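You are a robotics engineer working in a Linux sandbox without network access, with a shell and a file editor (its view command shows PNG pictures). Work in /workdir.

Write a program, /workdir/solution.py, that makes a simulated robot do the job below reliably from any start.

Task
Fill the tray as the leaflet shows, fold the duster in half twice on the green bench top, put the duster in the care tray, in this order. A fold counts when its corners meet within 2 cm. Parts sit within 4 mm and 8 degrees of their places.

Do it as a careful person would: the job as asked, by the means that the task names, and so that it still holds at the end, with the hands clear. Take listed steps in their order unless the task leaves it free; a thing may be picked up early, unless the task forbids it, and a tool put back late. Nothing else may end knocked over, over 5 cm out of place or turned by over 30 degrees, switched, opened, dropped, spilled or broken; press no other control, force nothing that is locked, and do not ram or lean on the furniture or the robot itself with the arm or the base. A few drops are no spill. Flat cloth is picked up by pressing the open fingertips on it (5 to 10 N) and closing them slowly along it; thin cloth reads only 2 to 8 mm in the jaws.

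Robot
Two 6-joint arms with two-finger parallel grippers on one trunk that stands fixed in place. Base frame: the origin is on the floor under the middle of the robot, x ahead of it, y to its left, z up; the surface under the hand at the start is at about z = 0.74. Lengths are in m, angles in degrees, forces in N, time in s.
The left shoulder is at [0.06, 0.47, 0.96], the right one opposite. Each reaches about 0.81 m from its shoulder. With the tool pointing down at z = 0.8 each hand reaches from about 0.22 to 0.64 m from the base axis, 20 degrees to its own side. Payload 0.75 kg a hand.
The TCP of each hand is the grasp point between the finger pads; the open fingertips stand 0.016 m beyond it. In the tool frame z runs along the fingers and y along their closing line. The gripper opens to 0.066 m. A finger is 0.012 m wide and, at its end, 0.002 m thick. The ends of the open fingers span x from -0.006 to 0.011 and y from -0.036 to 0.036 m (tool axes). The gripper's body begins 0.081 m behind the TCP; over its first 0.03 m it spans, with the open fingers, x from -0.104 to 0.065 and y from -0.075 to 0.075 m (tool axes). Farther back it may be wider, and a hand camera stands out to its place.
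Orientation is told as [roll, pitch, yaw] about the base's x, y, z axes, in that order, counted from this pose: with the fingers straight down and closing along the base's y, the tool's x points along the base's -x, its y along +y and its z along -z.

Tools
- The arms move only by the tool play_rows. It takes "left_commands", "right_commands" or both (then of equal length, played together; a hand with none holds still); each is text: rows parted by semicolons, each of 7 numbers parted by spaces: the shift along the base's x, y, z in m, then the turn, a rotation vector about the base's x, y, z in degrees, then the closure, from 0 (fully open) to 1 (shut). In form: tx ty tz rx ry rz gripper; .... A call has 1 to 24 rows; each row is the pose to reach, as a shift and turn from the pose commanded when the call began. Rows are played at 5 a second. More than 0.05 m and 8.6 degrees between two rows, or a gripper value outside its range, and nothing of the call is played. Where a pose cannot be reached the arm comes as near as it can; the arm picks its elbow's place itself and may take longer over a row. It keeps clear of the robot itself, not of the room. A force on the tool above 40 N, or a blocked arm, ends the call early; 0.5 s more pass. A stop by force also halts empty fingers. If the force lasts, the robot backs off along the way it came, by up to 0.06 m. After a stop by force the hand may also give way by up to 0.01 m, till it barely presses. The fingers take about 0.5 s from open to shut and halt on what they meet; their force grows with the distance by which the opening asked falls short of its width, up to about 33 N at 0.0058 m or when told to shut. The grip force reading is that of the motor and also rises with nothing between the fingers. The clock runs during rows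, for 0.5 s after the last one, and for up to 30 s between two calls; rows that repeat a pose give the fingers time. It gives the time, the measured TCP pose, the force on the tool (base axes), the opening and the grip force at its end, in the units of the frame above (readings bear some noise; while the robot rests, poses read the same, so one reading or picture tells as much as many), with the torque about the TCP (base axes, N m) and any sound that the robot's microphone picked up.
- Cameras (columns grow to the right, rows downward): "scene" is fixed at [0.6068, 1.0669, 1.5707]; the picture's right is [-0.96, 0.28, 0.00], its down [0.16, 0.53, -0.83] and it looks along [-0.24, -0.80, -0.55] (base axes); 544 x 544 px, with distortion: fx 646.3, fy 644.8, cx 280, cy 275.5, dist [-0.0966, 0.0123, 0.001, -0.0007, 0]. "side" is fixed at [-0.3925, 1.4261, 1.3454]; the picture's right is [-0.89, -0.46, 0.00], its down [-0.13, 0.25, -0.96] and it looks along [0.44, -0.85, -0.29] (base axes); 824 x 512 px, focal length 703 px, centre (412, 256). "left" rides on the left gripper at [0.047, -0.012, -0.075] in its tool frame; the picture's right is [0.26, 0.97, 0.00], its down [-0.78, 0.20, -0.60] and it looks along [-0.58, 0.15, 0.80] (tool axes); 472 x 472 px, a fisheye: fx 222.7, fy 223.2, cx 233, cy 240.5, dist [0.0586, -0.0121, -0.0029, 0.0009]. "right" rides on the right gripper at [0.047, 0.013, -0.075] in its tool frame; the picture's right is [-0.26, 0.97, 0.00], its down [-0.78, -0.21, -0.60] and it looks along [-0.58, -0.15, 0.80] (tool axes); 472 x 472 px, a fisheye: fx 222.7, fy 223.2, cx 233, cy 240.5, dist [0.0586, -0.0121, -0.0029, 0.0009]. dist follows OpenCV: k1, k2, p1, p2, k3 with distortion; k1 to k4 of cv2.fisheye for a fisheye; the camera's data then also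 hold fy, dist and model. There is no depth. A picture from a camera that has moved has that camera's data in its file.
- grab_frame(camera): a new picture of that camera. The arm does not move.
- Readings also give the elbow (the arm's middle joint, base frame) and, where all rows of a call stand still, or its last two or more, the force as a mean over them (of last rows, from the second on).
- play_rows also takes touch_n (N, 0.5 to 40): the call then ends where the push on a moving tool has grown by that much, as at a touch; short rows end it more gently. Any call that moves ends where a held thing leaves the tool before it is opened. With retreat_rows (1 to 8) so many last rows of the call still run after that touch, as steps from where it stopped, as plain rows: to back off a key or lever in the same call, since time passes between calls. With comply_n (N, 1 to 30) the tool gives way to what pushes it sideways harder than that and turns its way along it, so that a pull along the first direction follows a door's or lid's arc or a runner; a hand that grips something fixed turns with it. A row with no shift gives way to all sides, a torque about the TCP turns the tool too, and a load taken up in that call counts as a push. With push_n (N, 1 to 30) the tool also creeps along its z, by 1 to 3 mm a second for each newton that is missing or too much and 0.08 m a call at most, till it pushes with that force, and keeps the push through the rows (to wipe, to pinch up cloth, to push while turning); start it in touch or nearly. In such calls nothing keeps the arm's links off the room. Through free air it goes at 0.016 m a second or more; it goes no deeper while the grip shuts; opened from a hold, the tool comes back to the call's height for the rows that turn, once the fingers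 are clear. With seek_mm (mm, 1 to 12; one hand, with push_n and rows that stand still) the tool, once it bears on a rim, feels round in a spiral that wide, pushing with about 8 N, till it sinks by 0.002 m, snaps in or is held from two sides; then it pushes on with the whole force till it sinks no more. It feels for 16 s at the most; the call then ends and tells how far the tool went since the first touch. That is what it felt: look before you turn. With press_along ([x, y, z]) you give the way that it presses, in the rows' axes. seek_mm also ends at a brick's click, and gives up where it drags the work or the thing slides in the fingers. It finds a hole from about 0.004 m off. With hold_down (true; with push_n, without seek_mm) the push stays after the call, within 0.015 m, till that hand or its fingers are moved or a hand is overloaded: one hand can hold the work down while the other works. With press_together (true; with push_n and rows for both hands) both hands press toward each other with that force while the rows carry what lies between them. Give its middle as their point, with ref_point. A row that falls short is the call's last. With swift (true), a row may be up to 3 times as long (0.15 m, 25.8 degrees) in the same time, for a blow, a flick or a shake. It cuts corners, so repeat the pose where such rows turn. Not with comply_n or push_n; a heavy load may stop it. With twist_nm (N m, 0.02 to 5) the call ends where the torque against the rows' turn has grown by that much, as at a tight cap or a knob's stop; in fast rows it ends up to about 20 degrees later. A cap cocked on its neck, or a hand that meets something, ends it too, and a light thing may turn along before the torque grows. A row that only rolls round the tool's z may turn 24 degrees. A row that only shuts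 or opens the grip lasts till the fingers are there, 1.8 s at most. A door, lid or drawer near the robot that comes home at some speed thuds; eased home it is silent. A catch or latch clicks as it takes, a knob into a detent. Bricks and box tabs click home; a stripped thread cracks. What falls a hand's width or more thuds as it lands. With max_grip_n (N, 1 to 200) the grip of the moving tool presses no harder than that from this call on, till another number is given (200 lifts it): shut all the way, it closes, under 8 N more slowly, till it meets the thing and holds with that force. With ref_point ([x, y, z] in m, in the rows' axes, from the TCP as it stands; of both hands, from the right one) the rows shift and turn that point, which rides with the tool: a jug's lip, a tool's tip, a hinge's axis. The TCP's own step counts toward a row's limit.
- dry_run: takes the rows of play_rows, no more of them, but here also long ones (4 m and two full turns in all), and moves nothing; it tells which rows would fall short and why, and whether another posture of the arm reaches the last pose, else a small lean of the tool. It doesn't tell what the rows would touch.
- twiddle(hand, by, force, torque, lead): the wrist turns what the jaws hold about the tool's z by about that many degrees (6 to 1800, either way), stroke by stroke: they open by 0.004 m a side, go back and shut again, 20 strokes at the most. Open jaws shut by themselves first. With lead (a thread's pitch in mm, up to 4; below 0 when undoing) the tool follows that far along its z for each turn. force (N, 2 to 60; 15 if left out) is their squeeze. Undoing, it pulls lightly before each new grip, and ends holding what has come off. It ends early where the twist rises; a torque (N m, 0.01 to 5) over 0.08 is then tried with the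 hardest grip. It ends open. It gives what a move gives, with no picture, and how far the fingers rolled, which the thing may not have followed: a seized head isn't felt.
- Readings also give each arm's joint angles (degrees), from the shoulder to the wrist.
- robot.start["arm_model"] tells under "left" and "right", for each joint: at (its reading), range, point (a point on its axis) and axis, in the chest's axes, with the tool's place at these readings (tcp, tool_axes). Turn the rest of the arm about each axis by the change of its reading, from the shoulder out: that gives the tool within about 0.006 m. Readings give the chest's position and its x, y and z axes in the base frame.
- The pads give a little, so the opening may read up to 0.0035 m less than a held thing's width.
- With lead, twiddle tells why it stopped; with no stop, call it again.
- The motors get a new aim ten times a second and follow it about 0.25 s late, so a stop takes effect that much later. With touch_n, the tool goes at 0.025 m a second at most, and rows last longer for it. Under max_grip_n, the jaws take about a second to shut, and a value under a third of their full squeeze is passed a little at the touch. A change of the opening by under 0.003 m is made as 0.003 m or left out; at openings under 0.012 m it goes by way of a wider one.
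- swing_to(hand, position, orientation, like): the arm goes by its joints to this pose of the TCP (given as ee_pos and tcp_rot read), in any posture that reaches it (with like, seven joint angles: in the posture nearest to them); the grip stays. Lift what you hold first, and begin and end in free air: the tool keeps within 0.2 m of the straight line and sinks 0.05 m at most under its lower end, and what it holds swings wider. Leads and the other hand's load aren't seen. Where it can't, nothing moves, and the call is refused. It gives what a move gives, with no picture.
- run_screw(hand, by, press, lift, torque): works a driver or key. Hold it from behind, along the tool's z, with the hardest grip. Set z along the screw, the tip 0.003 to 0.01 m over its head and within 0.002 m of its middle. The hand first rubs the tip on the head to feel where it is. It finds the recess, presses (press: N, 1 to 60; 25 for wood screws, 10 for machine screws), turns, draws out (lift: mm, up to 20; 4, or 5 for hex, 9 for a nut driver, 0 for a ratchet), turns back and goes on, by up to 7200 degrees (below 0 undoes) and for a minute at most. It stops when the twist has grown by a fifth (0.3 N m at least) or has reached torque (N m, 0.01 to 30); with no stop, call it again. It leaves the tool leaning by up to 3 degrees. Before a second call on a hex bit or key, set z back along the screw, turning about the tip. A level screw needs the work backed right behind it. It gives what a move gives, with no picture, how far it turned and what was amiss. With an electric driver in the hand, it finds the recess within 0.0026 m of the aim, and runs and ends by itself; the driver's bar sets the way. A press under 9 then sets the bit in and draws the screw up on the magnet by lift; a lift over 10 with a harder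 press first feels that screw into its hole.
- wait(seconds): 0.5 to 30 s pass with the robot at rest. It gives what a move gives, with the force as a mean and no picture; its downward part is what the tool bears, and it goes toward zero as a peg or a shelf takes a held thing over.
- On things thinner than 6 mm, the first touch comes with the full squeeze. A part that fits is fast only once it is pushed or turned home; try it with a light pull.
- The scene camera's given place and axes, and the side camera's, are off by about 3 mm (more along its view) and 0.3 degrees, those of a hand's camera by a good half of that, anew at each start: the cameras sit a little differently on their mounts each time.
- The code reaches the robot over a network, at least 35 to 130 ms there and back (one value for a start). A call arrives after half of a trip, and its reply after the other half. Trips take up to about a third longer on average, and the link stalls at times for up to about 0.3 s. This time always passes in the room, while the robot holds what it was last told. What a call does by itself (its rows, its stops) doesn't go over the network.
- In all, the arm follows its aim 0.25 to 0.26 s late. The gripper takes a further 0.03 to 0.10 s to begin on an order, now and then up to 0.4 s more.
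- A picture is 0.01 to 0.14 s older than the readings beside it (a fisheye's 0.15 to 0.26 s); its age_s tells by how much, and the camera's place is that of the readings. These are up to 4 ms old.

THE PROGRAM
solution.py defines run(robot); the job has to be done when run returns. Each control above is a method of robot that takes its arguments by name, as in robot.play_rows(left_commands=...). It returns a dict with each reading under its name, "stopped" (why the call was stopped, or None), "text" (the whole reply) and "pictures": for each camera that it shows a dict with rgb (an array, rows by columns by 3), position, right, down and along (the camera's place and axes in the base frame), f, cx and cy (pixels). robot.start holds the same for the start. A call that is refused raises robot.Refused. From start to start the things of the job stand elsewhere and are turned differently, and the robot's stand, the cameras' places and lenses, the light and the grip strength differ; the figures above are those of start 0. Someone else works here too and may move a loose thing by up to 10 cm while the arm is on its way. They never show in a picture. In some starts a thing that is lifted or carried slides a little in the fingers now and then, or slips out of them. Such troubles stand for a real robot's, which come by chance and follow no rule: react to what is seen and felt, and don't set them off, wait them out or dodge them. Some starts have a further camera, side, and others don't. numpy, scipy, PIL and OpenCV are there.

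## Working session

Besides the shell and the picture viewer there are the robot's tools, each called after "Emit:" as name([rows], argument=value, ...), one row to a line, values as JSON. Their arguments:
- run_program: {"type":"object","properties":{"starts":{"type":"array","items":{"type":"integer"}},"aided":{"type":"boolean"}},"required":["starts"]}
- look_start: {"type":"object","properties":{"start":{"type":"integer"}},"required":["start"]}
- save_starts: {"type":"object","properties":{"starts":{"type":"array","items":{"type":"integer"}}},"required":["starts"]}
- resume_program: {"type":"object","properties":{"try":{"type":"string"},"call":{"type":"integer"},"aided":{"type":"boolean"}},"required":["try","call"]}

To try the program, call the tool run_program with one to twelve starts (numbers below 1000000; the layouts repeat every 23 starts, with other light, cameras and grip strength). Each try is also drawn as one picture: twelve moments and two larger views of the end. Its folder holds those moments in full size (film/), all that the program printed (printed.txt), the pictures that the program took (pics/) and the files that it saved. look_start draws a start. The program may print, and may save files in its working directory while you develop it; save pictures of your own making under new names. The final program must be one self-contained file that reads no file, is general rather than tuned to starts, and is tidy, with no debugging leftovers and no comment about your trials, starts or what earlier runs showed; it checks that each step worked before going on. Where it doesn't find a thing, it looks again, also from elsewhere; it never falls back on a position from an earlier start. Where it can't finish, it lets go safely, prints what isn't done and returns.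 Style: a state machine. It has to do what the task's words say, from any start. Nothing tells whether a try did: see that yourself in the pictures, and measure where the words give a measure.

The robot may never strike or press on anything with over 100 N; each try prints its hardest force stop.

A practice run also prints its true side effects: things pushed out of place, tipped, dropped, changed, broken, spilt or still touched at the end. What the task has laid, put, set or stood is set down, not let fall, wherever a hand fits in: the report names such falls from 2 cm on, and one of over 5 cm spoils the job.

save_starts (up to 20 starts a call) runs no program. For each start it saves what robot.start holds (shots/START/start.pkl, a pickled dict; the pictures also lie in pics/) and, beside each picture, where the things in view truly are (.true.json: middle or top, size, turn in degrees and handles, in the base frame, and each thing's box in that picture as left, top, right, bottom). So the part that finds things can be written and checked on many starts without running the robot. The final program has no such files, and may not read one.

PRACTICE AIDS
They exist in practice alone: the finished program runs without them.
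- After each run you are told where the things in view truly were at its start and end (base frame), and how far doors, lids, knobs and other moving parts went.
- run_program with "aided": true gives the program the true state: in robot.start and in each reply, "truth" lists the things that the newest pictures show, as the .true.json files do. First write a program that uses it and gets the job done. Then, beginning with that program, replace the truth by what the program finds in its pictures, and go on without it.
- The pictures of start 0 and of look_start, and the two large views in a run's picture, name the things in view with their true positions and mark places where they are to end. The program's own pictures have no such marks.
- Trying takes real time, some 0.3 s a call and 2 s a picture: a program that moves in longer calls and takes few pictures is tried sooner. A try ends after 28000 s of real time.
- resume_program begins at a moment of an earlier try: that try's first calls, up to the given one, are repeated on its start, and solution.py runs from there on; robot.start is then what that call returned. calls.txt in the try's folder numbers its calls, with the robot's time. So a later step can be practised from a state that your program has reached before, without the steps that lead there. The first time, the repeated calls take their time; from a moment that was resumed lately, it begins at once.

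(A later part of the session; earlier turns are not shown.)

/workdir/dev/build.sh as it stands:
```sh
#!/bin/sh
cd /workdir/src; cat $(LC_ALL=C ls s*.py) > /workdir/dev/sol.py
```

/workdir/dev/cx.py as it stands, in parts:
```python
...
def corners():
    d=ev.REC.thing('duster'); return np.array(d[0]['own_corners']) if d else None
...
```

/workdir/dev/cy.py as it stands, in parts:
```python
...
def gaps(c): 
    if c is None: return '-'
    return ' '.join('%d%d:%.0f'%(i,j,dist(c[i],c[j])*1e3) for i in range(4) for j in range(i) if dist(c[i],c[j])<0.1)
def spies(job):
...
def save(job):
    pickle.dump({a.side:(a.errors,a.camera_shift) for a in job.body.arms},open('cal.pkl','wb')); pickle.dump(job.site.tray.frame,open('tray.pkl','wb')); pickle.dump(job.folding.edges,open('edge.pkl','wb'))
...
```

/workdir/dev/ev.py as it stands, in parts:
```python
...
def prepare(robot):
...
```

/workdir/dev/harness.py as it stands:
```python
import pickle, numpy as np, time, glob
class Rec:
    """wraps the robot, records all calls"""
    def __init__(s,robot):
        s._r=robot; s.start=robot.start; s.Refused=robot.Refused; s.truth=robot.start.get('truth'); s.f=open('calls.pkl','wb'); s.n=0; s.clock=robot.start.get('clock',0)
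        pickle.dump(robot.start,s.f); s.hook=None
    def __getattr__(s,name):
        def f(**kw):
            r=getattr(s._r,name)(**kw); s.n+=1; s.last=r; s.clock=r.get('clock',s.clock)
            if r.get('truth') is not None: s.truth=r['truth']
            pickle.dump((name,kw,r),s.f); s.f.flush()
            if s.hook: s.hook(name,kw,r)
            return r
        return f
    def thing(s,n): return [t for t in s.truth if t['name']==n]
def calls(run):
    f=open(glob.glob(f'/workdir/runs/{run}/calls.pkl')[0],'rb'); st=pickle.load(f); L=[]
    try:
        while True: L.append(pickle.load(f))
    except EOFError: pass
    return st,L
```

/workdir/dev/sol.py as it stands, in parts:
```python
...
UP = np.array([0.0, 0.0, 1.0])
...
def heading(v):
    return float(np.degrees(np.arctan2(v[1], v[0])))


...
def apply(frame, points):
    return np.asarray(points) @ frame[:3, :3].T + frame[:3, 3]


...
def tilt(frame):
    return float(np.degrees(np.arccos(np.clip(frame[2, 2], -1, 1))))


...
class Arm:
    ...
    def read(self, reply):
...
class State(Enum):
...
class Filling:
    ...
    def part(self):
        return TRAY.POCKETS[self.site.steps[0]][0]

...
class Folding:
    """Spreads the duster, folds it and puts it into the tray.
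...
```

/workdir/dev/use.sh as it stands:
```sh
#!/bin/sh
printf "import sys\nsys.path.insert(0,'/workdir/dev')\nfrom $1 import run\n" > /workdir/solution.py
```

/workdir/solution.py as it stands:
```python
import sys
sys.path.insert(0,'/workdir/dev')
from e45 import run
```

```bash
cd /workdir; cat dev/ev.py; cat dev/cx.py; cat dev/t73.py; cat dev/t65.py; cat src/s4b_handling.py
```

```text
"""runs the real program, with a log (log.txt) of states and stops"""
import sol, traceback
from sol import *
from harness import *
np.set_printoptions(precision=1,suppress=True,linewidth=200)
K=np.r_[[1e3]*3,1,1,1]
LOG=None
def log(*a): print('%d %.0f'%(REC.n,REC.clock),*a,file=LOG,flush=True)
def spy(cls,name,say):
    f=getattr(cls,name)
    def g(self,*a,**k):
        r=f(self,*a,**k); t=say(self,r,*a,**k)
        if t: log('  ',name,t)
        return r
    setattr(cls,name,g)
def prepare(robot):
    global LOG,REC
    LOG=open('log.txt','w'); REC=Rec(robot); job=Job(REC)
    def hook(n,k,r):
        if r.get('stopped'): log('     stop',r['stopped'][:110])
        if 'seek_mm' in k: log('     seek',[v for q,v in r.items() if 'went' in q])
    REC.hook=hook
    job.handlers0=dict(job.handlers)
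    for s,h in list(job.handlers.items()):
        def g(s=s,h=h):
            log(s.name)
            try: return getattr(h.__self__,h.__name__)() if hasattr(h,'__self__') else h()
            except Setback as e: log('SETBACK',str(e)[:150]); raise
            except Exception as e: log('CRASH',traceback.format_exc()); raise
        g.__self__=h.__self__; job.handlers[s]=g
    spy(Body,'come_down',lambda s,r,arm,T,**k:str(offset(T,arm.pose)*K))
    spy(Site,'see_load',lambda s,r,p:str(offset(tool([0,0,0]),inverse(s.load.frame))*K))
    spy(Filling,'choose',lambda s,r:r is State.PICK and '%s %s %s yaw %.0f lean %.0f %s'%(s.part.name,s.arm.side,s.mark.pos[:2]*1000,heading(s.grasp[:3,1])-90,180-tilt(s.grasp),s.direct))
    spy(Filling,'survey',lambda s,r:' '.join('%s%s%.2f'%(m.shape.name[:2],m.pos[:2]*1000,m.quality) for m in s.site.parts+[s.site.tray]))
    def rel(s,r,width):
        return None
    f0=Body.shift
    def shift(self,steps,**o):
        r=f0(self,steps,**o); st=job.site
        if 'touch_n' in o and st.load and st.tray_seen is not None: log('   in pocket',apply(inverse(st.tray_seen@TRAY.seat(st.steps[0])),st.load.pose[:3,3])*1000)
        return r
    Body.shift=shift
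    spy(Filling,'is_seated',lambda s,r,*a:str(r))
    return job
def run(robot):
    job=prepare(robot); job.run(); log('END',job.site.filled,time.process_time())
"""cloth experiments: survey, parts cleared away with the truth"""
import ev, traceback
from ev import *
from data import NAME
def corners():
    d=ev.REC.thing('duster'); return np.array(d[0]['own_corners']) if d else None
def dus(tag,job=None,cam=None):
    if cam: job.body.call('grab_frame',camera=cam)
    d=ev.REC.thing('duster')
    log('  TRUE',tag,d and (' '.join('(%d %d %d)'%tuple(x) for x in corners()*1000),d[0]['lies_open'],d[0]['top_z']))
def clear(job):
    b=job.body
    for rnd in range(3):
        job.body.call('grab_frame',camera='scene')
        T=[t for t in (ev.REC.start['truth'] if rnd==0 else [])+ev.REC.truth if t['name'] in NAME and abs(t['centre'][1])<0.45+0.2*(rnd==0) and t['centre'][2]>0.73]; P=[]
        for t in T[::-1]:
            if all(dist(t['centre'],u['centre'])>0.01 for u in P): P.append(t)
        for k,t in enumerate(sorted(P,key=lambda t:-t['foot_top_z'][1])):
            p=at(t['centre'],NAME[t['name']].grip-0.005 if t['foot_top_z'][1]-t['foot_top_z'][0]>0.9*NAME[t['name']].height else 0.017); arm=b.left if p[1]>-0.03 else b.right; b.park(b.other(arm)); s=np.sign(arm.shoulder[1])
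            h=job.folding.leaning(arm,p,arm.azimuth(p)+45*rnd*(-1)**rnd*0.7)
            b.move({arm:[raised(arm.pose,0.14),(raised(h,0.13),FULL_OPEN),h]},step=0.049,rest=1); b.grip({arm:0})
            b.move({arm:[raised(h,0.15),tool([0.3+0.05*k,0.75*s,0.88]),tool([0.3+0.05*k,0.75*s,0.8])]},step=0.049); b.grip({arm:FULL_OPEN},rest=0)
    job.site.parts=[]
def begin(robot):
    job=prepare(robot); job.handlers[State.SURVEY](); clear(job); log('place',job.folding.place*1000)
    def say(s,o,*a):
        c,st=o.quad(); dus('look')
        return 'area %.2f stray %.0f quad %s'%(o.area/SIDE**2,st*1000,(c[:,:2]*1000).ravel())
    spy(Folding,'look',say)
    spy(Folding,'pinch',lambda s,r,arm,*a,**k:'%s %.1f'%(arm.side,arm.width*1000))
    spy(Folding,'spread',lambda s,r:' '.join('%s%s'%(a.side,h[:2,3]*1000) for a,h in s.grasps.items()))
    return job
def flatten(job,n=14):
    state=State.SPREAD
    for _ in range(n):
        try: state=job.handlers[state]()
        except Setback as e:
            job.folding.release(job.body.arms); state=State.SPREAD
        if state is State.FOLD: return True
def crumple(job):
    f=job.folding; b=job.body; r=f.random; o=f.outline
    for _ in range(200):
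        p=at(o.middle[:2]+r.uniform(-0.12,0.12,2)); h=f.level(b.left,p,r.uniform(0,180))
        if o.covers(p) and h is not None: break
    f.grasps={b.left:h}
    try:
        f.take(); q=at((r.uniform(0.38,0.5),r.uniform(0.0,0.25)))
        b.move({b.left:[f.leaning(b.left,x,0) for x in (p+UP*0.3,q+UP*0.33,q+UP*0.12)]})
    except Setback: pass
    f.release([b.left]); o.middle=q
def run(robot):
    job=begin(robot); job.folding.random=np.random.default_rng(int(abs(robot.start['left_ee_pos'][0])*1e4))
    for k in range(2):
        log('FLAT',flatten(job))
        if k==0: crumple(job)
"""stows: corner offsets before and after, in the frame of the diagonal (u toward the grip)"""
import glob,re,numpy as np,os
np.set_printoptions(precision=0,suppress=True,linewidth=200)
for d in sorted(glob.glob('/workdir/runs/094_start*')+glob.glob('/workdir/runs/085_start*')):
    if not os.path.exists(d+'/log.txt'): continue
    L=open(d+'/log.txt').read().split('\n')
    for i,l in enumerate(L):
        if l.endswith(' STOW'):
            seg=L[i:i+16]; P=[x for x in seg if 'TRUE pinched' in x]; E=[x for x in seg if 'TRUE end' in x]; G=[x for x in seg if ' pinch ' in x]
            if not(P and E): continue
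            f=lambda s:np.array(re.findall(r'\((-?\d+) (-?\d+) (\d+)\)',s),float)
            a,b=f(P[0]),f(E[0]); g=np.array(re.findall(r'[-\d]+(?=\.)',G[0].split('[')[1])[:2],float)
            import pickle; T=pickle.load(open(d+'/tray.pkl','rb')); g2=(T@[0.007,-0.063,0,1])[:2]*1e3
            def loc(c,g):
                u=g-c[:,:2].mean(0); n=np.linalg.norm(u); u/=n; v=np.array([-u[1],u[0]]); return np.c_[(c[:,:2]-g)@u,(c[:,:2]-c[:,:2].mean(0))@v,c[:,2]-740],np.degrees(np.arctan2(u[1],u[0]))
            (A,ha),(B,hb)=loc(a,g),loc(b,g2); o=np.argsort(A[:,2])
            print(d[14:],'dir %.0f>%.0f'%(ha,hb-np.degrees(np.arctan2(T[1,0],T[0,0]))),'pre',*A[o],' change',*(B-A)[o], 'local',((b[:,:2].mean(0)-T[:2,3]*1e3)@T[:2,:2]))
"""stowed dusters: what confirm sees"""
from t43 import *
import re
ims=[]; S=[]
for d in sorted(sum((glob.glob('/workdir/runs/%s_*'%r) for r in sys.argv[1:]),[])):
    if not os.path.exists(d+'/cal.pkl'): continue
    ns=[(int(l.split()[0]),l.split('confirm')[1].strip()) for l in open(d+'/log.txt') if '  confirm ' in l]
    if not ns: continue
    st,L=calls(d[14:]); arms={h:Arm(h,st) for h in('left','right')}
    for h,(e,c) in pickle.load(open(d+'/cal.pkl','rb')).items(): arms[h].errors,arms[h].camera_shift=e,c
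    tray=pickle.load(open(d+'/tray.pkl','rb'))
    for n,txt in ns:
        pics=[]
        for i,(name,k,rep) in enumerate(L[:n]):
            if 'left_ee_pos' in rep:
                for x in arms.values(): x.read(rep)
            if i>n-6 and name=='grab_frame' and k['camera']=='right':
                pics.append(Picture(rep['pictures'][k['camera']],arms[k['camera']])); c=np.array([t for t in rep['truth'] if t['name']=='duster'][0]['own_corners'])
        pics=pics[-2:]; fit=pics[-1].fit_tray(tray) or pics[-1].find_tray(); T=fit.frame if fit else tray
        o=Outline(pics,TRAY.FLOOR)
        if not o.found: print(d,n,'none'); continue
        x,y=((o.ring-T[:2,3])@T[:2,:2]).T
        print(d[14:],n,'x %.0f %.0f y %.0f %.0f misfit %.0f gape %.0f area %.2f'%(x.min()*1e3,x.max()*1e3,y.min()*1e3,y.max()*1e3,o.misfit(SIDE/2,SIDE/2)*1e3,o.gape(heading(T[:3,0]))*1e3,o.area/SIDE**2),txt,flush=True)
        im,f=top(pics,o.middle,0.15)
        cv2.polylines(im,[np.array([f(q) for q in o.ring])],True,(0,0,255),1)
        for j,q in enumerate(c): cv2.circle(im,f(q),3,(255,0,0),1)
        cv2.putText(im,d[14:]+':%d'%n,(3,14),0,0.5,(255,0,255),2); ims.append(im)
wr(mont([cv2.resize(i,(375,375),interpolation=cv2.INTER_AREA) for i in ims[-16:]],4))


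# ---------------------------------------------------------------- hands on cloth

FINGERTIPS = pose([0.0035, 0, TIP])   # the point between the fingers' ends, in the tool's frame
DOWN = [0, 0, -1]


def fingertips(arm):
    return (arm.pose @ FINGERTIPS)[:3, 3]


def over(spot, yaw, lean=0.0, toward=None):
    """The TCP pose that has the fingertips at this spot."""
    return tool(spot, yaw, lean, toward) @ inverse(FINGERTIPS)


def clash(one, other):
    """Whether the grippers' bodies would touch in these two poses."""
    low, high = np.array([-0.104, -0.075, -0.14]), np.array([0.065, 0.075, -0.081])
    box = np.stack(np.meshgrid(*np.linspace(low, high, 6).T), axis=-1).reshape(-1, 3)
    points = apply(inverse(one) @ other, box)
    return bool(((points > low - 0.01) & (points < high + 0.01)).all(axis=1).any())


class Handling:
    """The ways in which the fingers work on cloth that lies on the bench."""

    PUSH = 10
    PACE = 0.008                  # by how much the opening changes from row to row

    def __init__(self, body):
        self.body, self.misses = body, 0

    def press(self, hands, opening, push=PUSH):
        """Sets the fingertips on the cloth, both hands at once so that neither drags it from under the other."""
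        body = self.body
        body.go({arm: [raised(arm.pose, 0.08), (shifted(hand, UP * 0.06), opening), shifted(hand, UP * 0.03)]
                 for arm, hand in hands.items()}, rest=1)
        for arm, hand in hands.items():
            body.come_down(arm, shifted(hand, UP * 0.016), within=0.0012, tries=4)
        body.shift({arm: [UP * (hand[2, 3] - arm.pos[2]) * share for share in (0.3, 0.6, 0.8, 1)] for arm, hand in hands.items()})
        self.level(hands, push)

    def level(self, arms, push):
        """Rolls each pressing hand till the torque shows that its two fingers share the load."""
        def roll(arm):
            return np.degrees(np.arcsin(arm.pose[2, 1]))

        axes = {arm: unit(np.cross(arm.pose[:3, 1], UP)) for arm in arms}
        steps = {arm: np.clip(-roll(arm), -8, 8) for arm in arms}
        for _ in range(8):
            self.body.shift({arm: [np.r_[0, 0, 0, axes[arm] * steps[arm]]] * 3 for arm in arms}, push_n=push, press_along=DOWN)
            pressing = {arm: arm.force[2] > push - 3 for arm in arms}
            for arm in arms:
                uneven = -(arm.torque @ axes[arm]) / (max(arm.force[2], 3) * (arm.width / 2 + 0.003))
                side = np.sign(uneven) * (abs(uneven) > 0.4 and pressing[arm] and arm.width > 0.025)
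                steps[arm] = -side * np.clip(side * roll(arm), 0.3, 8)
            if all(pressing.values()) and not any(steps.values()):
                break

    def stroke(self, arms, opening, push, drift=None, pace=PACE):
        """Takes the fingers slowly to an opening while they press; each hand may drift by some step meanwhile."""
        for _ in range(3):
            count = min(22, int(max(abs(opening - arm.width) for arm in arms) / pace) + 1)
            rows = {arm: [(shifted(arm.reading, share * (drift[arm] if drift else 0)), arm.width + share * (opening - arm.width))
                          for share in np.r_[np.arange(1, count + 1) / count, 1]] for arm in arms}
            if not self.body.play(rows, push_n=push, press_along=DOWN):
                break
            drift = None

    def bear(self, arms, push, rows):
        self.body.shift({arm: [np.zeros(3)] * rows for arm in arms}, push_n=push, press_along=DOWN)

    def pinch(self, hands, opening, push=PUSH, pace=PACE, neat=False):
        """Gathers a ridge of cloth between the fingers and lifts it a little. A neat ridge is a single, thin one.

        The joints' friction can pass for a push, so each miss makes the next pinch firmer."""
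        push = min(push + 3 * self.misses, 20)
        self.press(hands, opening, push)
        self.stroke(hands, 0, push, pace=pace)
        for _ in range(3 * neat):
            if all(arm.width < 0.004 for arm in hands):
                break
            self.stroke(hands, opening, push)
            self.stroke(hands, 0, push, pace=0.003)
        self.lift(hands, 0.03)
        self.misses = 0 if all(self.holds(arm) for arm in hands) else self.misses + 1
        if self.misses:
            raise Setback("the fingers missed the duster")

    def lift(self, arms, height):
        self.body.shift({arm: [UP * h for h in np.linspace(0, height, int(height / 0.02) + 2)[1:]] for arm in arms})

    @staticmethod
    def holds(arm):
        return 0.0005 < arm.width < 0.025

    def carry(self, paths, **options):
        self.body.go(paths, **{"step": 0.02, "rest": 1, **options})
        if not all(self.holds(arm) for arm in paths):
            raise Setback("the duster slipped out of the fingers")

    def stretch(self, most, pull=7):
        """Draws the hands apart till the cloth between them is taut, or to the most it can be; gives the span then."""
        left, right = self.body.arms
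        for _ in range(5):
            across = fingertips(left) - fingertips(right)
            slack = most - dist(across, 0)
            if slack < 0.003 or (right.force - left.force) @ unit(across) > 2 * pull + 1:
                break
            steps = np.outer(np.linspace(0, slack / 2 + 0.001, int(slack / 0.016) + 3)[1:], unit(across))
            self.body.shift({left: steps, right: -steps}, touch_n=pull)
        return dist(fingertips(left), fingertips(right))

    def release(self, arms, opening=0.04, away=np.zeros(3)):
        """Opens the fingers and takes them up; on the way they may tip the ridge over that they held."""
        self.body.grip({arm: opening for arm in arms}, rest=2)
        self.body.shift({arm: [UP * h + away * min(h, 0.03) for h in (0.008, 0.016, 0.028, 0.05, 0.08)] for arm in arms})

    def draw_apart(self, hands, length):
        """Draws the cloth longer between the shut fingertips of both hands."""
        body, (one, other) = self.body, hands
        body.go({arm: [raised(arm.pose, 0.1), (shifted(hand, UP * 0.06), 0.004), shifted(hand, UP * 0.015)] for arm, hand in hands.items()}, rest=1)
        body.shift({arm: [(hand[:3, 3] - arm.pos) * share for share in (0.5, 1)] for arm, hand in hands.items()})
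        self.bear(hands, 8, 5)
        across = fingertips(one) - fingertips(other)
        for _ in range(4):
            slack = length + dist(across, 0) - dist(fingertips(one), fingertips(other))
            if slack < 0.002:
                break
            steps = np.outer([0.3, 0.6, 1, 1], unit(across) * slack / 2)
            body.shift({one: steps, other: -steps}, push_n=8, press_along=DOWN)
        self.lift(hands, 0.06)

    def slide(self, arm, middle, target, turned):
        """Shifts and turns lying cloth under the open fingertips."""
        self.press({arm: over(middle, arm.azimuth(middle) - turned / 2, 24)}, FULL_OPEN)
        goal = nudged(arm.pose, np.r_[(target - fingertips(arm))[:2], 0, 0, 0, turned])
        for _ in range(6):
            miss = offset(arm.pose, goal) * [1, 1, 0, 0, 0, 1]
            if dist(miss[:2], 0) < 0.012 and abs(miss[5]) < 5:
                break
            share = 1 / max(1, abs(miss[5]) / 45, dist(miss[:2], 0) / 0.12)
            self.body.move({arm: [nudged(arm.pose, miss * share * s) for s in (0.33, 0.67, 1)]}, step=0.012, swing=5, push_n=self.PUSH, press_along=DOWN)
            self.level([arm], self.PUSH)
        self.lift([arm], 0.06)
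```

```bash
cd /workdir; cat src/s3b_outline.py; cat src/s1_core.py | head -80
```

```text
# ---------------------------------------------------------------- the duster as it lies

SIDE = 0.288                      # the duster's side


class Tip:
    """A point of the outline that may be one of the duster's corners."""

    def __init__(self, ring, index):
        around = np.roll(ring, -index, axis=0)
        self.index, self.pos = index, at(around[0])
        self.angles = [wrap(heading(around[-n] - around[0]) - heading(around[n] - around[0]) - 180) + 180 for n in (6, 12, 25)]
        self.inward = heading(unit(around[15] - around[0]) + unit(around[-15] - around[0]))
        self.bent = sum(from_line(side, side[0], side[-1]).max() for side in (around[3:30], around[-30:-3]))
        near, middle, _ = self.angles
        self.odds = np.exp(-(max(near - 105, 0) / 25) ** 2 - (max(middle - 97, 0) / 20) ** 2) / (1 + (self.bent / 0.012) ** 2)


class Outline:
    """The duster's outline, put together from pictures. Its ring runs anticlockwise."""

    STEP, FIRST = 0.002, np.array([0.14, -0.7])
    GRID = np.stack(np.meshgrid(np.arange(0.14, 0.82, STEP), np.arange(-0.7, 0.66, STEP), [BENCH_Z + 0.002]), axis=-1)[:, :, 0]

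    def __init__(self, pictures, floor=0.0):
        sums, weights = np.zeros(self.GRID.shape), np.full(self.GRID.shape[:2], 1e-9)
        for picture in pictures:
            pixels = picture.pixels(self.GRID + UP * floor)
            weight = sample(picture.open, pixels) * (0.3 / np.linalg.norm(self.GRID - picture.pos, axis=2)) ** 6
            likes = np.dstack([picture.like(COLOUR[name]) for name in ("cloth", "bench", "wood")])
            sums, weights = sums + weight[..., None] * sample(likes, pixels), weights + weight
        cloth, bench, wood = np.moveaxis(sums, 2, 0) / weights
        votes = cloth - np.maximum(np.maximum(bench, wood), 0.25)
        self.known = weights > 0.01
        mask = np.uint8((votes > 0) & self.known)
        contours, _ = cv2.findContours(cv2.morphologyEx(mask, cv2.MORPH_CLOSE, np.ones((3, 3))), cv2.RETR_EXTERNAL, cv2.CHAIN_APPROX_NONE)
        contour = max(contours, key=cv2.contourArea, default=np.zeros((1, 1, 2), np.int32))
        self.area = cv2.contourArea(contour) * self.STEP ** 2
        self.found = self.area > 0.006
        if self.found:
            self.mask = cv2.drawContours(0 * mask, [contour], 0, 1, -1)
            self.middle = at(self.GRID[self.mask > 0].mean(axis=0))
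            self.unseen = self.GRID[(cv2.dilate(self.mask, np.ones((5, 5))) > 0) & ~self.known]
            self.ring = self.trace(contour[:, 0] if cv2.contourArea(contour, True) > 0 else contour[::-1, 0], votes)
            self.corners, self.stray = self.quad()
            self.points = np.array([at(self.ring[(self.ring @ (c - self.middle)[:2]).argmax()]) for c in self.corners])
            self.sides = np.linalg.norm(self.points - np.roll(self.points, -1, axis=0), axis=1)
            self.diagonals = np.linalg.norm(self.points[:2] - self.points[2:], axis=1)

    def trace(self, cells, votes):
        """Evenly spaced points along the line where the votes change sign."""
        votes = cv2.GaussianBlur(votes.astype(np.float32), (0, 0), 0.7)
        field, points = np.dstack([votes, *np.gradient(votes)[::-1]]), cells.astype(float)
        for _ in range(2):
            vote, slope = np.split(sample(field, points), [1], axis=1)
            points -= np.clip(vote * slope / ((slope ** 2).sum(axis=1, keepdims=True) + 0.01), -0.6, 0.6)
        points = sum(np.roll(points, n, axis=0) for n in (-1, 0, 0, 1)) / 4 * self.STEP + self.FIRST
        run = np.cumsum(np.linalg.norm(points - np.roll(points, 1, axis=0), axis=1))
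        return np.stack([np.interp(np.arange(0, run[-1], self.STEP), run, c, period=run[-1]) for c in points.T], axis=1)

    def tips(self):
        ahead, behind = (np.roll(self.ring, n, axis=0) - self.ring for n in (-8, 8))
        sharp = (unit(ahead) * unit(behind)).sum(axis=1) - 2 * (ahead[:, 0] * behind[:, 1] < ahead[:, 1] * behind[:, 0])
        peak = sharp >= np.max([np.roll(sharp, n) for n in range(-10, 11)], axis=0)
        return [Tip(self.ring, i) for i in np.flatnonzero(peak & (sharp > -0.87))]

    def bow(self, one, other):
        """How far the outline strays from a straight line between two tips."""
        ring, steps = np.roll(self.ring, -one.index, axis=0), (other.index - one.index) % len(self.ring)
        return min(from_line(part, ring[0], ring[steps]).max() for part in (ring[:steps + 1], ring[steps:]))

    def quad(self):
        """Four corners that span the outline, anticlockwise, and how far the outline strays from their sides."""
        corners = cv2.boxPoints(cv2.minAreaRect(self.ring.astype(np.float32))).astype(float)
        corners = corners[np.argsort([heading(c - self.middle[:2]) for c in corners])]
        for _ in range(3):
            away = np.array([from_line(self.ring, a, b) for a, b in zip(corners, np.roll(corners, -1, axis=0))])
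            lines = []
            for i in range(4):
                own = self.ring[away.argmin(axis=0) == i]
                if len(own) < 10:
                    return np.array([at(c) for c in corners]), 1.0
                dx, dy, x, y = cv2.fitLine(own.astype(np.float32), cv2.DIST_L1, 0, 1e-4, 1e-3)[:, 0]
                lines.append(np.cross([x, y, 1], [x + dx, y + dy, 1]))
            meets = np.cross(np.roll(lines, 1, axis=0), lines)
            corners = meets[:, :2] / (meets[:, 2:] + 1e-12)
        return np.array([at(c) for c in corners]), float(away.min(axis=0).max())

    def side(self, facing):
        """The ends of the side that faces nearest to a heading."""
        ends = zip(self.corners, np.roll(self.corners, -1, axis=0))
        return min(ends, key=lambda side: abs(wrap(heading(side[1] - side[0]) - 90 - facing)))

    def misfit(self, length, breadth):
        """How far the four sides and the diagonals are from those of a rectangle."""
        sides = np.linalg.norm(self.corners - np.roll(self.corners, 1, axis=0), axis=1)
        skew = abs(dist(*self.corners[::2]) - dist(*self.corners[1::2])) / 2
        return max(skew, min(np.abs(np.roll(sides, n) - [length, breadth] * 2).max() for n in (0, 1)))

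    def notches(self):
        """The ends of the stretches where the outline falls back behind its convex hull."""
        hull = np.sort(cv2.convexHull(self.ring.astype(np.float32), returnPoints=False)[:, 0])
        parts = [np.roll(self.ring, -a, axis=0)[:(b - a) % len(self.ring) + 1] for a, b in zip(hull, np.roll(hull, -1))]
        return [(at(part[0]), at(part[-1])) for part in parts if from_line(part, part[0], part[-1]).max() > 0.0012]

    def gape(self, facing):
        """How far apart the corners of the twice folded duster are, whose last crease faces a heading.

        A corner out of place leaves a notch beside the others, blunts their tip, or makes the stack too long or too broad."""
        start, corner = self.side(facing + 90)
        frame = pose(corner, turn(UP * heading(start - corner)))
        x, y = (local := (self.ring - frame[:2, 3]) @ frame[:2, :2]).T
        near, far = local[(x < 0.05) & (y > -0.06)], x[(x > 0.1) & (np.abs(y + 0.035) < 0.015)]
        if not len(near) or not len(far):
            return np.inf
        inner, outer = (near[(near @ along(way)[:2]).argmax()] for way in (110, 160))
        notches = [dist(a, b) + 0.007 for a, b in self.notches() if max(dist(a, corner), dist(b, corner)) < 0.045]
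        return max([1.25 * dist(inner, outer), np.median(far) - outer[0] - SIDE / 2 + 0.003, -y[x < outer[0] + 0.06].min() - SIDE / 2 + 0.003] + notches)

    def measure(self, start, end):
        """A side that should run from start to end: the frame at its true middle, with x along it and y inward."""
        half, frame = dist(start, end) / 2, pose((start + end) / 2, turn(UP * heading(end - start)))
        x, y = ((self.ring - frame[:2, 3]) @ frame[:2, :2]).T
        ends = [x[(np.abs(x - sign * half) < 0.022) & (np.abs(y - 0.027) < 0.015)] for sign in (-1, 1)]
        flanks = [y[(np.abs(x - place) < 0.018) & (np.abs(y) < 0.022)] for place in (0.028 - half, 0, half - 0.028)]
        if min(map(len, ends + flanks)) < 8:
            return None
        first, middle, last = map(np.median, flanks)
        return frame @ pose([sum(map(np.median, ends)) / 2, middle, 0], turn(UP * heading([2 * half - 0.056, last - first])))
import re
from copy import copy
from enum import Enum, auto

import cv2
import numpy as np
from scipy.spatial.transform import Rotation

PATIENCE = 4000                   # seconds on the robot's clock
BENCH_Z = 0.74
FULL_OPEN = 0.066
TIP = 0.016                       # the fingertips stand this far beyond the TCP
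UP = np.array([0.0, 0.0, 1.0])
FINGERS_DOWN = np.diag([-1.0, 1.0, -1.0])


class Setback(Exception):
    """A step did not work; the state machine decides what comes next."""


# ---------------------------------------------------------------- geometry

def unit(v):
    v = np.asarray(v, float)
    return v / (np.linalg.norm(v, axis=-1, keepdims=True) + 1e-12)


def dist(a, b):
    return float(np.linalg.norm(np.subtract(a, b)))


def heading(v):
    return float(np.degrees(np.arctan2(v[1], v[0])))


def along(angle):
    return np.array([np.cos(np.radians(angle)), np.sin(np.radians(angle)), 0.0])


def wrap(angle, period=360):
    return (angle + period / 2) % period - period / 2


def at(xy, height=0.0):
    """The point so high above the bench."""
    return np.array([xy[0], xy[1], BENCH_Z + height])


def turn(vector):
    return Rotation.from_rotvec(vector, degrees=True).as_matrix()


def turn_vector(rot):
    return Rotation.from_matrix(rot).as_rotvec(degrees=True)


def pose(pos, rot=np.eye(3)):
    frame = np.eye(4)
    frame[:3, :3], frame[:3, 3] = rot, pos
    return frame


def apply(frame, points):
    return np.asarray(points) @ frame[:3, :3].T + frame[:3, 3]


def inverse(frame):
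    return pose(-frame[:3, :3].T @ frame[:3, 3], frame[:3, :3].T)


def shifted(frame, shift):
    return pose(frame[:3, 3] + shift, frame[:3, :3])


def raised(frame, height):
    """The frame, lifted if it is lower than so much above the bench."""
    return shifted(frame, UP * max(0.0, BENCH_Z + height - frame[2, 3]))


def tilt(frame):
```

```bash
cd /workdir; for d in runs/094_start*; do echo $d $(grep -E " (SPREAD)$" $d/log.txt | head -1 | cut -d' ' -f2) : $(awk '/ FOLD$/{printf "F%s ",$2} / STOW$/{printf "S%s ",$2} / PEEL$/{printf "P%s ",$2} / UNPACK$/{printf "U%s ",$2}' $d/log.txt); done
cat > dev/e46.py <<'E'
"""the whole job with a log; nearly every stack is stowed, then unpacked and done again"""
from cy import *
def run(robot):
    job=prepare(robot); spies(job)
    spy(Site,'find_fallen',lambda s,r,p,part:r is not None and '%s heading %.0f tilt %.0f'%(apply(r,UP*part.height/2)*1e3,heading(r[:3,2]),tilt(r)))
    spy(Filling,'free_spot',lambda s,r:'%s tilt %.0f'%(r[:3,3]*1e3,tilt(r)))
    spy(Folding,'find_front',lambda s,r:save(job))
    sol.PATIENCE=float(open('/workdir/dev/patience').read())
    Folding.tolerance=property(lambda s:0.05)
    inspect=job.handlers[State.INSPECT]
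    def again():
        state=inspect()
        if state is State.DONE:
            log('FINISHED',gaps(corners()))
            if job.body.clock<sol.PATIENCE-380: return State.UNPACK
        return state
    job.handlers[State.INSPECT]=again
    job.run(); log('END',job.site.filled,time.process_time())
E
echo 1450 > dev/patience; sh dev/build.sh; sh dev/use.sh e46; cd dev; python -c "import e46; print(e46.sol.PATIENCE)"; python -m pyflakes sol.py 2>&1 | head
```

```text
runs/094_start100 :
runs/094_start101 383 : F712 P754 F1067 F1160 P1208
runs/094_start102 352 : F604 F682 P724 F1148 F1248 P1299 F1650 F1719 P1834 F2015 F2089 P2154 F2421
runs/094_start103 986 : F1200 F1270 P1341 F1702 F1779 S1831 U1890 F2202 F2274 P2321
runs/094_start104 376 : F638 P688 F1890 F1976 S2052 U2104 U2133 F2494
runs/094_start105 420 : F649 P730 F935 F1010 P1068 F1363 F1441 S1490 U1535 F1919 F1987 P2032
runs/094_start106 471 : F698 F798 S847 U909 F1093 F1179 P1227 F1529 F1607 P1662 F1844 F1910 S1960 U2009 F2243 F2313 P2370
runs/094_start107 365 : F713 F787 P829 F2319 F2408 P2449
runs/094_start108 478 : F1048 F1128 P1175 F1390 F1464 S1573 U1628 U1655 F2086 F2178 P2268
runs/094_start109 :
runs/094_start110 388 : F644 F711 P762 F1149 F1260 P1304 F2326 F2409 P2459
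runs/094_start111 423 : F780 P841 F1254 F1324 S1367
4000
python3.13: No module named pyflakes
```

```bash
cd /workdir; cat dev/f2.py; python dev/f2.py 094 085; cat dev/f4.py; ls runs | sed 's/_start.*//' | uniq -c | tail -30 | tr '\n' ' '; ls dev/e*.py | tr '\n' ' '; for i in 36 37 38 39 40 41 42 43 44; do head -1 dev/e$i.py; done
```

```text
import sys,glob,re
for run in sys.argv[1:]:
  for d in sorted(glob.glob('/workdir/runs/%s_*'%run)):
    try: L=open(d+'/log.txt').read().split('\n')
    except: continue
    i=0
    while i<len(L):
        if L[i].endswith(' FOLD'):
            j=i+1
            while j<len(L) and not re.match(r'\d+ \d+ (REVIEW|RECOVER)',L[j]): j+=1
            seg=L[i:j]; prev=[l for l in L[:i] if ' look area' in l][-1]
            if float(prev.split('area ')[1].split()[0])<0.7:
                k=j
                while k<len(L) and ' look area' not in L[k]: k+=1
                g=lambda l:l.split('GAPS')[-1].strip()
                out=[d[-11:].replace('start',''),L[i].split()[0],'pre',g(prev)]
                for l in seg:
                    if ' stroke ' in l: out.append('['+l.split('stroke ')[1]+']')
                    if 'variant' in l: out.append(l.split('variant')[1].replace(' ',''))
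                    if ' pinch ' in l: out.append('P '+' '.join(re.findall(r'(?:left|right) ([\d.]+)',l))+' '+g(l))
                    if ' stretch ' in l: out.append('| H '+g(l))
                    if 'SETBACK' in l: out.append('SB')
                if k<len(L):
                    v=[int(x) for x in re.findall(r':(\d+)',g(L[k]))]
                    out.append('| END '+g(L[k]))
                print(' '.join(out))
            i=j
        else: i+=1
94_101 678 pre 10:3 32:9 [2.6 2.4] P 2.6 2.4 10:6 32:8 | H 10:28 20:23 21:32 30:29 31:31 32:13 | END 10:20 20:24 21:6 30:24 31:8 32:5
94_102 413 pre 21:2 30:5 [3.0 2.8] P 3.0 2.8 21:8 30:6 | H 10:30 20:32 21:21 30:8 31:26 32:28 | END 10:5 20:21 21:16 30:5 31:4 32:19
94_102 722 pre 10:16 32:5 [3.0 3.9] P 3.0 3.2 10:10 32:15 | H 10:8 20:39 21:37 30:37 31:32 32:16 | END 10:4 20:35 21:36 30:25 31:25 32:15
94_102 994 pre 10:3 32:9 [4.1 2.8] [5.1 4.8] [5.1 5.1] [4.1 4.6] P 4.1 4.6 10:2 32:17 | H 10:19 20:60 21:43 30:52 31:34 32:17 | END 10:9 20:45 21:37 30:25 31:18 32:22
94_102 1176 pre 21:2 30:8 [4.4 3.9] [3.9 4.4] [3.0 2.8] P 3.0 2.8 21:1 30:18 | H 10:19 20:18 21:5 30:29 31:24 32:23 | END 10:6 20:5 21:4 30:29 31:23 32:24
94_103 632 pre 10:4 32:16 [3.6 4.4] [3.2 7.5] [3.2 2.7] P 3.2 2.7 10:12 32:17 | H 10:18 20:34 21:27 30:27 31:11 32:25 | END 10:18 20:22 21:7 30:30 31:13 32:9
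94_103 899 pre 21:5 30:12 [3.1 2.7] P 3.1 2.7 21:2 30:11 | H 10:43 20:20 21:25 30:16 31:28 32:11 | END 10:15 20:9 21:9 30:9 31:9 32:10
94_103 1168 pre 10:12 32:22 [2.7 3.6] P 2.7 3.1 10:11 32:23 | H 10:44 20:25 21:41 30:43 31:44 32:28 | END 10:35 20:8 21:39 30:17 31:32 32:22
94_104 1149 pre 10:10 32:15 [10.5 3.6] [10.8 3.3] [3.3 3.3] P 3.3 3.3 10:9 32:15 | H 10:4 20:7 21:8 30:14 31:15 32:16 | END 10:6 20:9 21:10 30:11 31:10 32:7
94_105 606 pre 21:2 30:7 [3.1 4.3] [2.8 3.4] P 2.8 3.4 21:13 30:9 | H 10:22 20:18 21:25 30:14 31:11 32:17 | END 10:8 20:17 21:20 30:8 31:3 32:18
94_105 847 pre 10:2 32:19 [3.1 2.8] P 3.1 2.8 10:2 32:22 | H 10:10 20:23 21:14 30:22 31:23 32:25 | END 10:5 20:15 21:13 30:19 31:22 32:24
94_105 1139 pre 10:8 32:6 [2.8 2.8] P 2.8 2.8 10:16 32:6 | H 10:23 20:30 21:24 30:27 31:19 32:12 | END 10:25 20:27 21:13 30:23 31:9 32:10
94_106 470 pre 10:5 32:2 [3.0 2.7] P 3.0 2.7 10:3 32:2 | H 10:5 20:12 21:12 30:18 31:17 32:7 | END 10:4 20:2 21:4 30:6 31:4 32:4
94_106 671 pre 10:8 32:12 [2.7 3.0] P 2.7 3.0 10:8 32:19 | H 10:28 20:8 21:33 30:27 31:27 32:27 | END 10:11 20:13 21:24 30:28 31:22 32:36
94_106 914 pre 21:5 30:10 [3.0 1.9] P 3.0 1.9 21:4 30:11 | H 10:24 20:24 21:13 30:43 31:29 32:41 | END 10:21 20:18 21:4 30:34 31:14 32:16
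94_106 1088 pre 21:2 30:4 [3.4 2.3] P 3.4 2.3 21:1 30:5 | H 10:26 20:28 21:26 30:5 31:29 32:26 | END 10:13 20:7 21:20 30:4 31:16 32:5
94_106 1305 pre 21:3 30:8 [3.8 3.4] P 3.8 3.4 21:6 30:10 | H 10:27 20:42 21:19 30:33 31:8 32:12 | END 10:15 20:34 21:20 30:21 31:7 32:13
94_107 475 pre 21:4 30:6 [3.1 3.4] P 2.9 3.2 21:7 30:7 | H 10:50 20:53 21:14 30:23 31:27 32:31 | END 10:20 20:34 21:14 30:6 31:15 32:29
94_107 1345 pre 21:23 30:15 [2.9 3.4] P 2.9 3.4 21:24 30:13 | H 10:57 20:49 21:22 30:33 31:39 32:44 | END 10:26 20:13 21:30 30:31 31:26 32:43
94_108 668 pre 21:11 30:3 [3.4 3.1] P 3.4 3.1 21:15 30:3 | H 10:33 20:28 21:29 30:5 31:29 32:24 | END 10:8 20:24 21:20 30:4 31:5 32:21
94_108 852 pre 10:15 32:7 [3.4 4.0] [4.3 4.3] [3.7 4.3] [3.4 4.3] P 3.4 4.3 10:15 32:6 | H 10:18 20:19 21:33 30:7 31:16 32:21 | END 10:7 20:9 21:12 30:8 31:10 32:12
94_108 1222 pre 10:21 32:16 [3.4 4.0] [7.7 4.3] [8.4 4.3] [6.8 4.7] P 6.5 4.7 10:21 32:23 | H 10:20 20:31 21:37 30:13 31:23 32:36 | END 10:4 20:25 21:25 30:15 31:14 32:34
94_110 450 pre 10:4 32:5 [3.4 3.4] P 3.4 2.2 10:2 32:9 | H 10:10 20:34 21:31 30:29 31:21 32:27 | END 10:6 20:33 21:28 30:15 31:11 32:22
94_110 746 pre 21:22 30:5 [3.5 2.6] P 3.4 2.6 21:19 30:5 | H 10:20 20:20 21:23 30:7 31:17 32:14 | END 10:16 20:18 21:27 30:7 31:16 32:12
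94_110 1405 pre 10:6 32:5 [3.7 2.4] P 3.6 2.4 10:16 32:5 | H 10:25 20:26 21:35 30:46 31:49 32:25 | END 10:21 20:16 21:11 30:23 31:10 32:14
94_111 759 pre 21:2 30:14 [3.4 2.5] P 3.2 2.5 21:2 30:13 | H 10:24 20:24 21:4 30:14 31:30 32:31 | END 10:15 20:16 21:3 30:15 31:16 32:16
085_37 531 pre 21:37 30:15 [7.0 8.4] [6.2 7.3] [3.0 3.0] P 3.0 2.7 21:38 30:23 | H 10:45 20:25 21:44 30:17 31:36 32:34 | END 10:38 20:5 21:42 30:7 31:32 32:10
085_38 530 pre 10:8 32:26 [2.0 8.0] [6.8 7.6] [7.2 6.8] [8.6 7.6] [8.6 8.0] [8.4 6.0] P 7.2 3.2 10:9 32:32 | H 10:19 20:38 21:40 30:14 31:30 32:38 | END 10:24 20:19 21:19 30:15 31:38 32:31
085_40 534 pre 21:10 30:7 [6.7 10.9] [2.9 2.6] P 2.6 2.6 21:15 30:19 | H 10:45 20:58 21:27 30:20 31:34 32:52 | END 10:9 20:25 21:28 30:20 31:15 32:43
085_42 516 pre 10:16 32:6 [1.8 7.3] [2.1 2.1] P 2.1 2.1 10:32 32:6 | H 10:80 20:51 21:32 30:19 31:78 32:47 | END 20:75 21:27 30:12 31:95 32:68
085_44 521 pre 21:16 30:2 [5.0 5.0] [3.0 2.6] P 3.0 2.6 21:15 30:5 | H 10:11 20:15 21:19 30:30 31:38 32:28 | END 10:19 20:12 21:27 30:23 31:38 32:15
085_46 533 pre 10:11 32:5 [1.9 6.5] [2.1 4.8] [2.1 2.3] P 2.1 2.3 10:6 32:12 | H 10:35 20:27 21:48 30:26 31:38 32:15 | END 10:22 20:27 21:48 30:20 31:41 32:10
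085_47 527 pre 21:8 30:20 [8.7 6.4] [8.1 8.1] [7.8 8.4] [8.7 8.7] [8.7 7.2] [2.3 7.8] P 2.3 2.3 21:7 30:22 | H 10:35 20:31 21:8 30:23 31:45 32:41 | END 10:21 20:17 21:7 30:36 31:47 32:47
import sys,glob,re
r1=[];r2=[]
for run in sys.argv[1:]:
  for d in sorted(glob.glob('/workdir/runs/%s_*'%run)):
    try: L=open(d+'/log.txt').read().split('\n')
    except: continue
    look=None; fit1=None; n=0; state=None; first=False
    for i,l in enumerate(L):
        m=re.match(r'\d+ \d+ ([A-Z]+)$',l)
        if m:
            if state=='FOLD' and m[1]=='REVIEW': first=True
            state=m[1]
        if ' look area' in l:
            look=l; area=float(l.split('area ')[1].split()[0]); fit=int(l.split('fit ')[1].split()[0]); g=[int(x) for x in re.findall(r':(\d+)',l.split('GAPS')[-1])]
            if state=='REVIEW' and area>0.42 and area<0.62 and len(g)==2:
                fit1=(fit,max(g))
                if first: r1.append((fit,max(g),int(l.split('stray ')[1].split()[0])))
            if state=='REVIEW' and first and area<0.4 and ' gape ' in L[i+1]: r2.append((float(L[i+1].split()[-1]),max(g) if len(g)==6 else 99,fit,fit1,d[-12:].replace('start',''),L[i].split()[0]))
            first=False
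print('fold1 (misfit,true,stray)',sorted(r1))
for r in sorted(r2):
    if r[0]<28 or r[1]<=20: print(r)
print(len(r2))
      1 065       1 066      12 067      12 068       1 069       1 070       1 071       1 072       1 073       1 074       1 075       1 076       1 077       1 078      12 079      12 080       1 081       1 082       1 083      12 084      12 085       1 086       1 087       1 088       1 089       1 090       1 091       1 092       1 093      12 094 dev/e1.py dev/e10.py dev/e11.py dev/e12.py dev/e13.py dev/e14.py dev/e15.py dev/e16.py dev/e17.py dev/e18.py dev/e19.py dev/e2.py dev/e20.py dev/e21.py dev/e22.py dev/e23.py dev/e24.py dev/e25.py dev/e26.py dev/e27.py dev/e28.py dev/e29.py dev/e3.py dev/e30.py dev/e31.py dev/e32.py dev/e33.py dev/e34.py dev/e35.py dev/e36.py dev/e37.py dev/e38.py dev/e39.py dev/e4.py dev/e40.py dev/e41.py dev/e42.py dev/e43.py dev/e44.py dev/e45.py dev/e46.py dev/e5.py dev/e6.py dev/e7.py dev/e8.py dev/e9.py dev/ed.py dev/ev.py dev/exp_c1.py dev/exp_c2.py dev/exp_c3.py dev/exp_cal.py dev/exp_f1.py dev/exp_p1.py """the whole job with a log; on odd starts parts are dropped on purpose"""
"""pinch trials on the strip"""
from rz import *
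from e38 import *
from e39 import *
from e40 import *
from e40 import *
from e40 import *
from e40 import *
```

```bash
cd /workdir/dev; cat > t75.py <<'E'
"""fold 2: each layer's corner relative to the others"""
import sys,glob,re,os,numpy as np
from harness import calls
np.set_printoptions(precision=0,suppress=True,linewidth=200)
for d in sorted(glob.glob('/workdir/runs/094_*')):
    L=open(d+'/log.txt').read().split('\n'); C=None
    for i,l in enumerate(L):
        if l.endswith(' FOLD'):
            prev=[x for x in L[:i] if ' look area' in x][-1]
            if float(prev.split('area ')[1].split()[0])>0.7: continue
            k=next((k for k in range(i,len(L)) if ' look area' in L[k]),None)
            if k is None: continue
            if C is None: C=calls(d[14:])[1]
            def cs(n):
                for name,kw,rep in C[:n][::-1]:
                    t=[t for t in rep.get('truth',[]) if t['name']=='duster'] if isinstance(rep,dict) else []
                    if t: return np.array(t[0]['own_corners'])*1e3
            a,c=cs(int(prev.split()[0])),cs(int(L[k].split()[0]))
            # layers by the state before: near half ends below, and its top layer lowest
            near=np.argsort(a[:,0])[:2]; far=np.argsort(a[:,0])[2:]
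            near=near[np.argsort(-a[near,2])]; far=far[np.argsort(a[far,2])]
            o=np.r_[near,far]
            m=np.median(c[:,:2],0); g=max(np.linalg.norm(p-q) for p in c for q in c)
            pre=[(a[near[0]]-a[near[1]])[:2]*[1,1],(a[far[1]]-a[far[0]])[:2]*[-1,1]]
            gp=next((x.split()[-1] for x in L[k:k+2] if ' gape ' in x),'-')
            print(d[23:],'%4s'%l.split()[0],'gap %2.0f gape %5s'%(g,gp),' '.join('(%3.0f %3.0f %4.1f)'%(*(c[j,:2]-m),c[j,2]-740) for j in o),' pre T-B',*pre)
E
time python t75.py
```

```text
101  678 gap 24 gape  26.5 ( -2   2  6.0) (-21  -4  3.0) (  3  -2  2.0) (  2   3  1.0)  pre T-B [ 3. -1.] [-9. -1.]
102  413 gap 21 gape  33.3 ( -2   0  2.0) (-14  -8  1.0) (  2  -0  2.0) (  2   4  1.0)  pre T-B [2. 0.] [-5.  0.]
102  722 gap 36 gape  47.8 (  0  12  9.0) (  3  12  7.0) (-13 -20  1.0) (  0 -12  1.0)  pre T-B [-15.   0.] [5. 2.]
102  994 gap 45 gape  40.3 (  2  16  3.0) ( -1   8  5.0) (-11 -26  1.0) (  1  -8  1.0)  pre T-B [-3. -1.] [ 2. -6.]
102 1176 gap 29 gape  37.1 (  1  -2  4.0) ( -1   2  3.0) (-15 -18  5.0) (  4   4  2.0)  pre T-B [-2.  0.] [7. 3.]
103  632 gap 30 gape  28.3 ( -3   2  2.0) (-18  -7  1.0) ( 10   4  1.0) (  3  -2  1.0)  pre T-B [ 3. -3.] [-0. -9.]
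103  899 gap 15 gape  12.5 ( -0  -0 16.0) (  2   4  9.0) ( -0  -6  8.0) (  0   0  1.0)  pre T-B [-1. -2.] [-4.  3.]
103 1168 gap 39 gape  51.0 (  0   8  6.0) (-27 -14  1.0) (  0  14  1.0) (  4  -8  1.0)  pre T-B [10. -3.] [  1. -21.]
104 1149 gap 11 gape  10.6 (  2  -2 10.0) ( -4  -2  9.0) ( -2   4  3.0) (  4   2  1.0)  pre T-B [8. 2.] [ 7. -7.]
105  606 gap 20 gape  28.5 (  2   1  8.0) (-14  -8  1.0) (  0  -1  8.0) ( -0   2  1.0)  pre T-B [ 1. -1.] [-4.  2.]
105  847 gap 24 gape  12.0 ( -2   8 11.0) ( 20   0  5.0) ( -2  -0  1.0) (  2  -4  1.0)  pre T-B [-16.  11.] [-2.  1.]
105 1139 gap 27 gape  35.0 (  2   4 11.0) ( -2   4  1.0) (-20 -10  2.0) (  4  -4  1.0)  pre T-B [ 0. -1.] [ 5. -3.]
106  470 gap  6 gape  11.6 ( -0  -2  5.0) ( -0   1  3.0) (  2  -1  2.0) (  0   2  1.0)  pre T-B [ 1. -1.] [-5.  0.]
106  671 gap 36 gape  51.0 (-22 -10  4.0) (  1  18  5.0) (  2   6  2.0) ( -1  -6  1.0)  pre T-B [ -1. -12.] [ 4. -4.]
106  914 gap 34 gape  27.4 (  2 -14  7.0) ( -0  20  1.0) ( -2  -2  1.0) (  0   2  1.0)  pre T-B [ 9. -3.] [-2. -3.]
106 1088 gap 20 gape  17.5 (  0  14  2.0) ( -0  -6  4.0) ( -2   2  2.0) (  2  -2  1.0)  pre T-B [ 0. -2.] [-0. -4.]
106 1305 gap 34 gape  48.5 (  3   2  2.0) (-14  -8  3.0) ( -3  -2  1.0) ( 13  12  3.0)  pre T-B [ 3. -1.] [6. 0.]
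107  475 gap 34 gape  47.4 ( -6  -4  4.0) (-18 -10  1.0) (  6   4  1.0) (  8  10  1.0)  pre T-B [1. 4.] [-2. -3.]
107 1345 gap 43 gape  35.9 (  4  -6 22.0) (  6  14  1.0) (-16 -20 11.0) ( -4   6  1.0)  pre T-B [  7. -11.] [1. 0.]
108  668 gap 24 gape  30.3 (  0   5  5.0) ( -0   2  2.0) (-14 -14  4.0) (  2  -2  2.0)  pre T-B [-2. -1.] [10.  3.]
108  852 gap 12 gape   7.8 (  0   1 12.0) ( -4  -6  3.0) ( -0   1  3.0) (  6  -1  1.0)  pre T-B [2. 2.] [ 6. -7.]
108 1222 gap 34 gape  30.5 ( 19  10 14.0) ( -6 -12  5.0) ( -1   2  1.0) (  1  -2  1.0)  pre T-B [ 6. -2.] [  6. -15.]
110  450 gap 33 gape  36.5 (  2  10  3.0) ( -2   5  1.0) (-12 -20  6.0) (  2  -5  1.0)  pre T-B [-4. -1.] [-2.  0.]
110  746 gap 27 gape  31.4 (  5   6 16.0) (-14  -5  1.0) ( -3  -1  4.0) (  3   1  1.0)  pre T-B [13.  7.] [ 1. -4.]
110 1405 gap 23 gape  26.1 ( -0  -5 11.0) ( -2   5  1.0) ( 12  12  1.0) (  0  -6  1.0)  pre T-B [ 0. -2.] [-4. -4.]
111  759 gap 16 gape  13.0 (  1   5 15.0) (  8  -8 11.0) ( -3  -1  1.0) ( -1   1  1.0)  pre T-B [-13.   5.] [-0.  2.]
real	0m4.999s
user	0m2.164s
sys	0m2.611s
```

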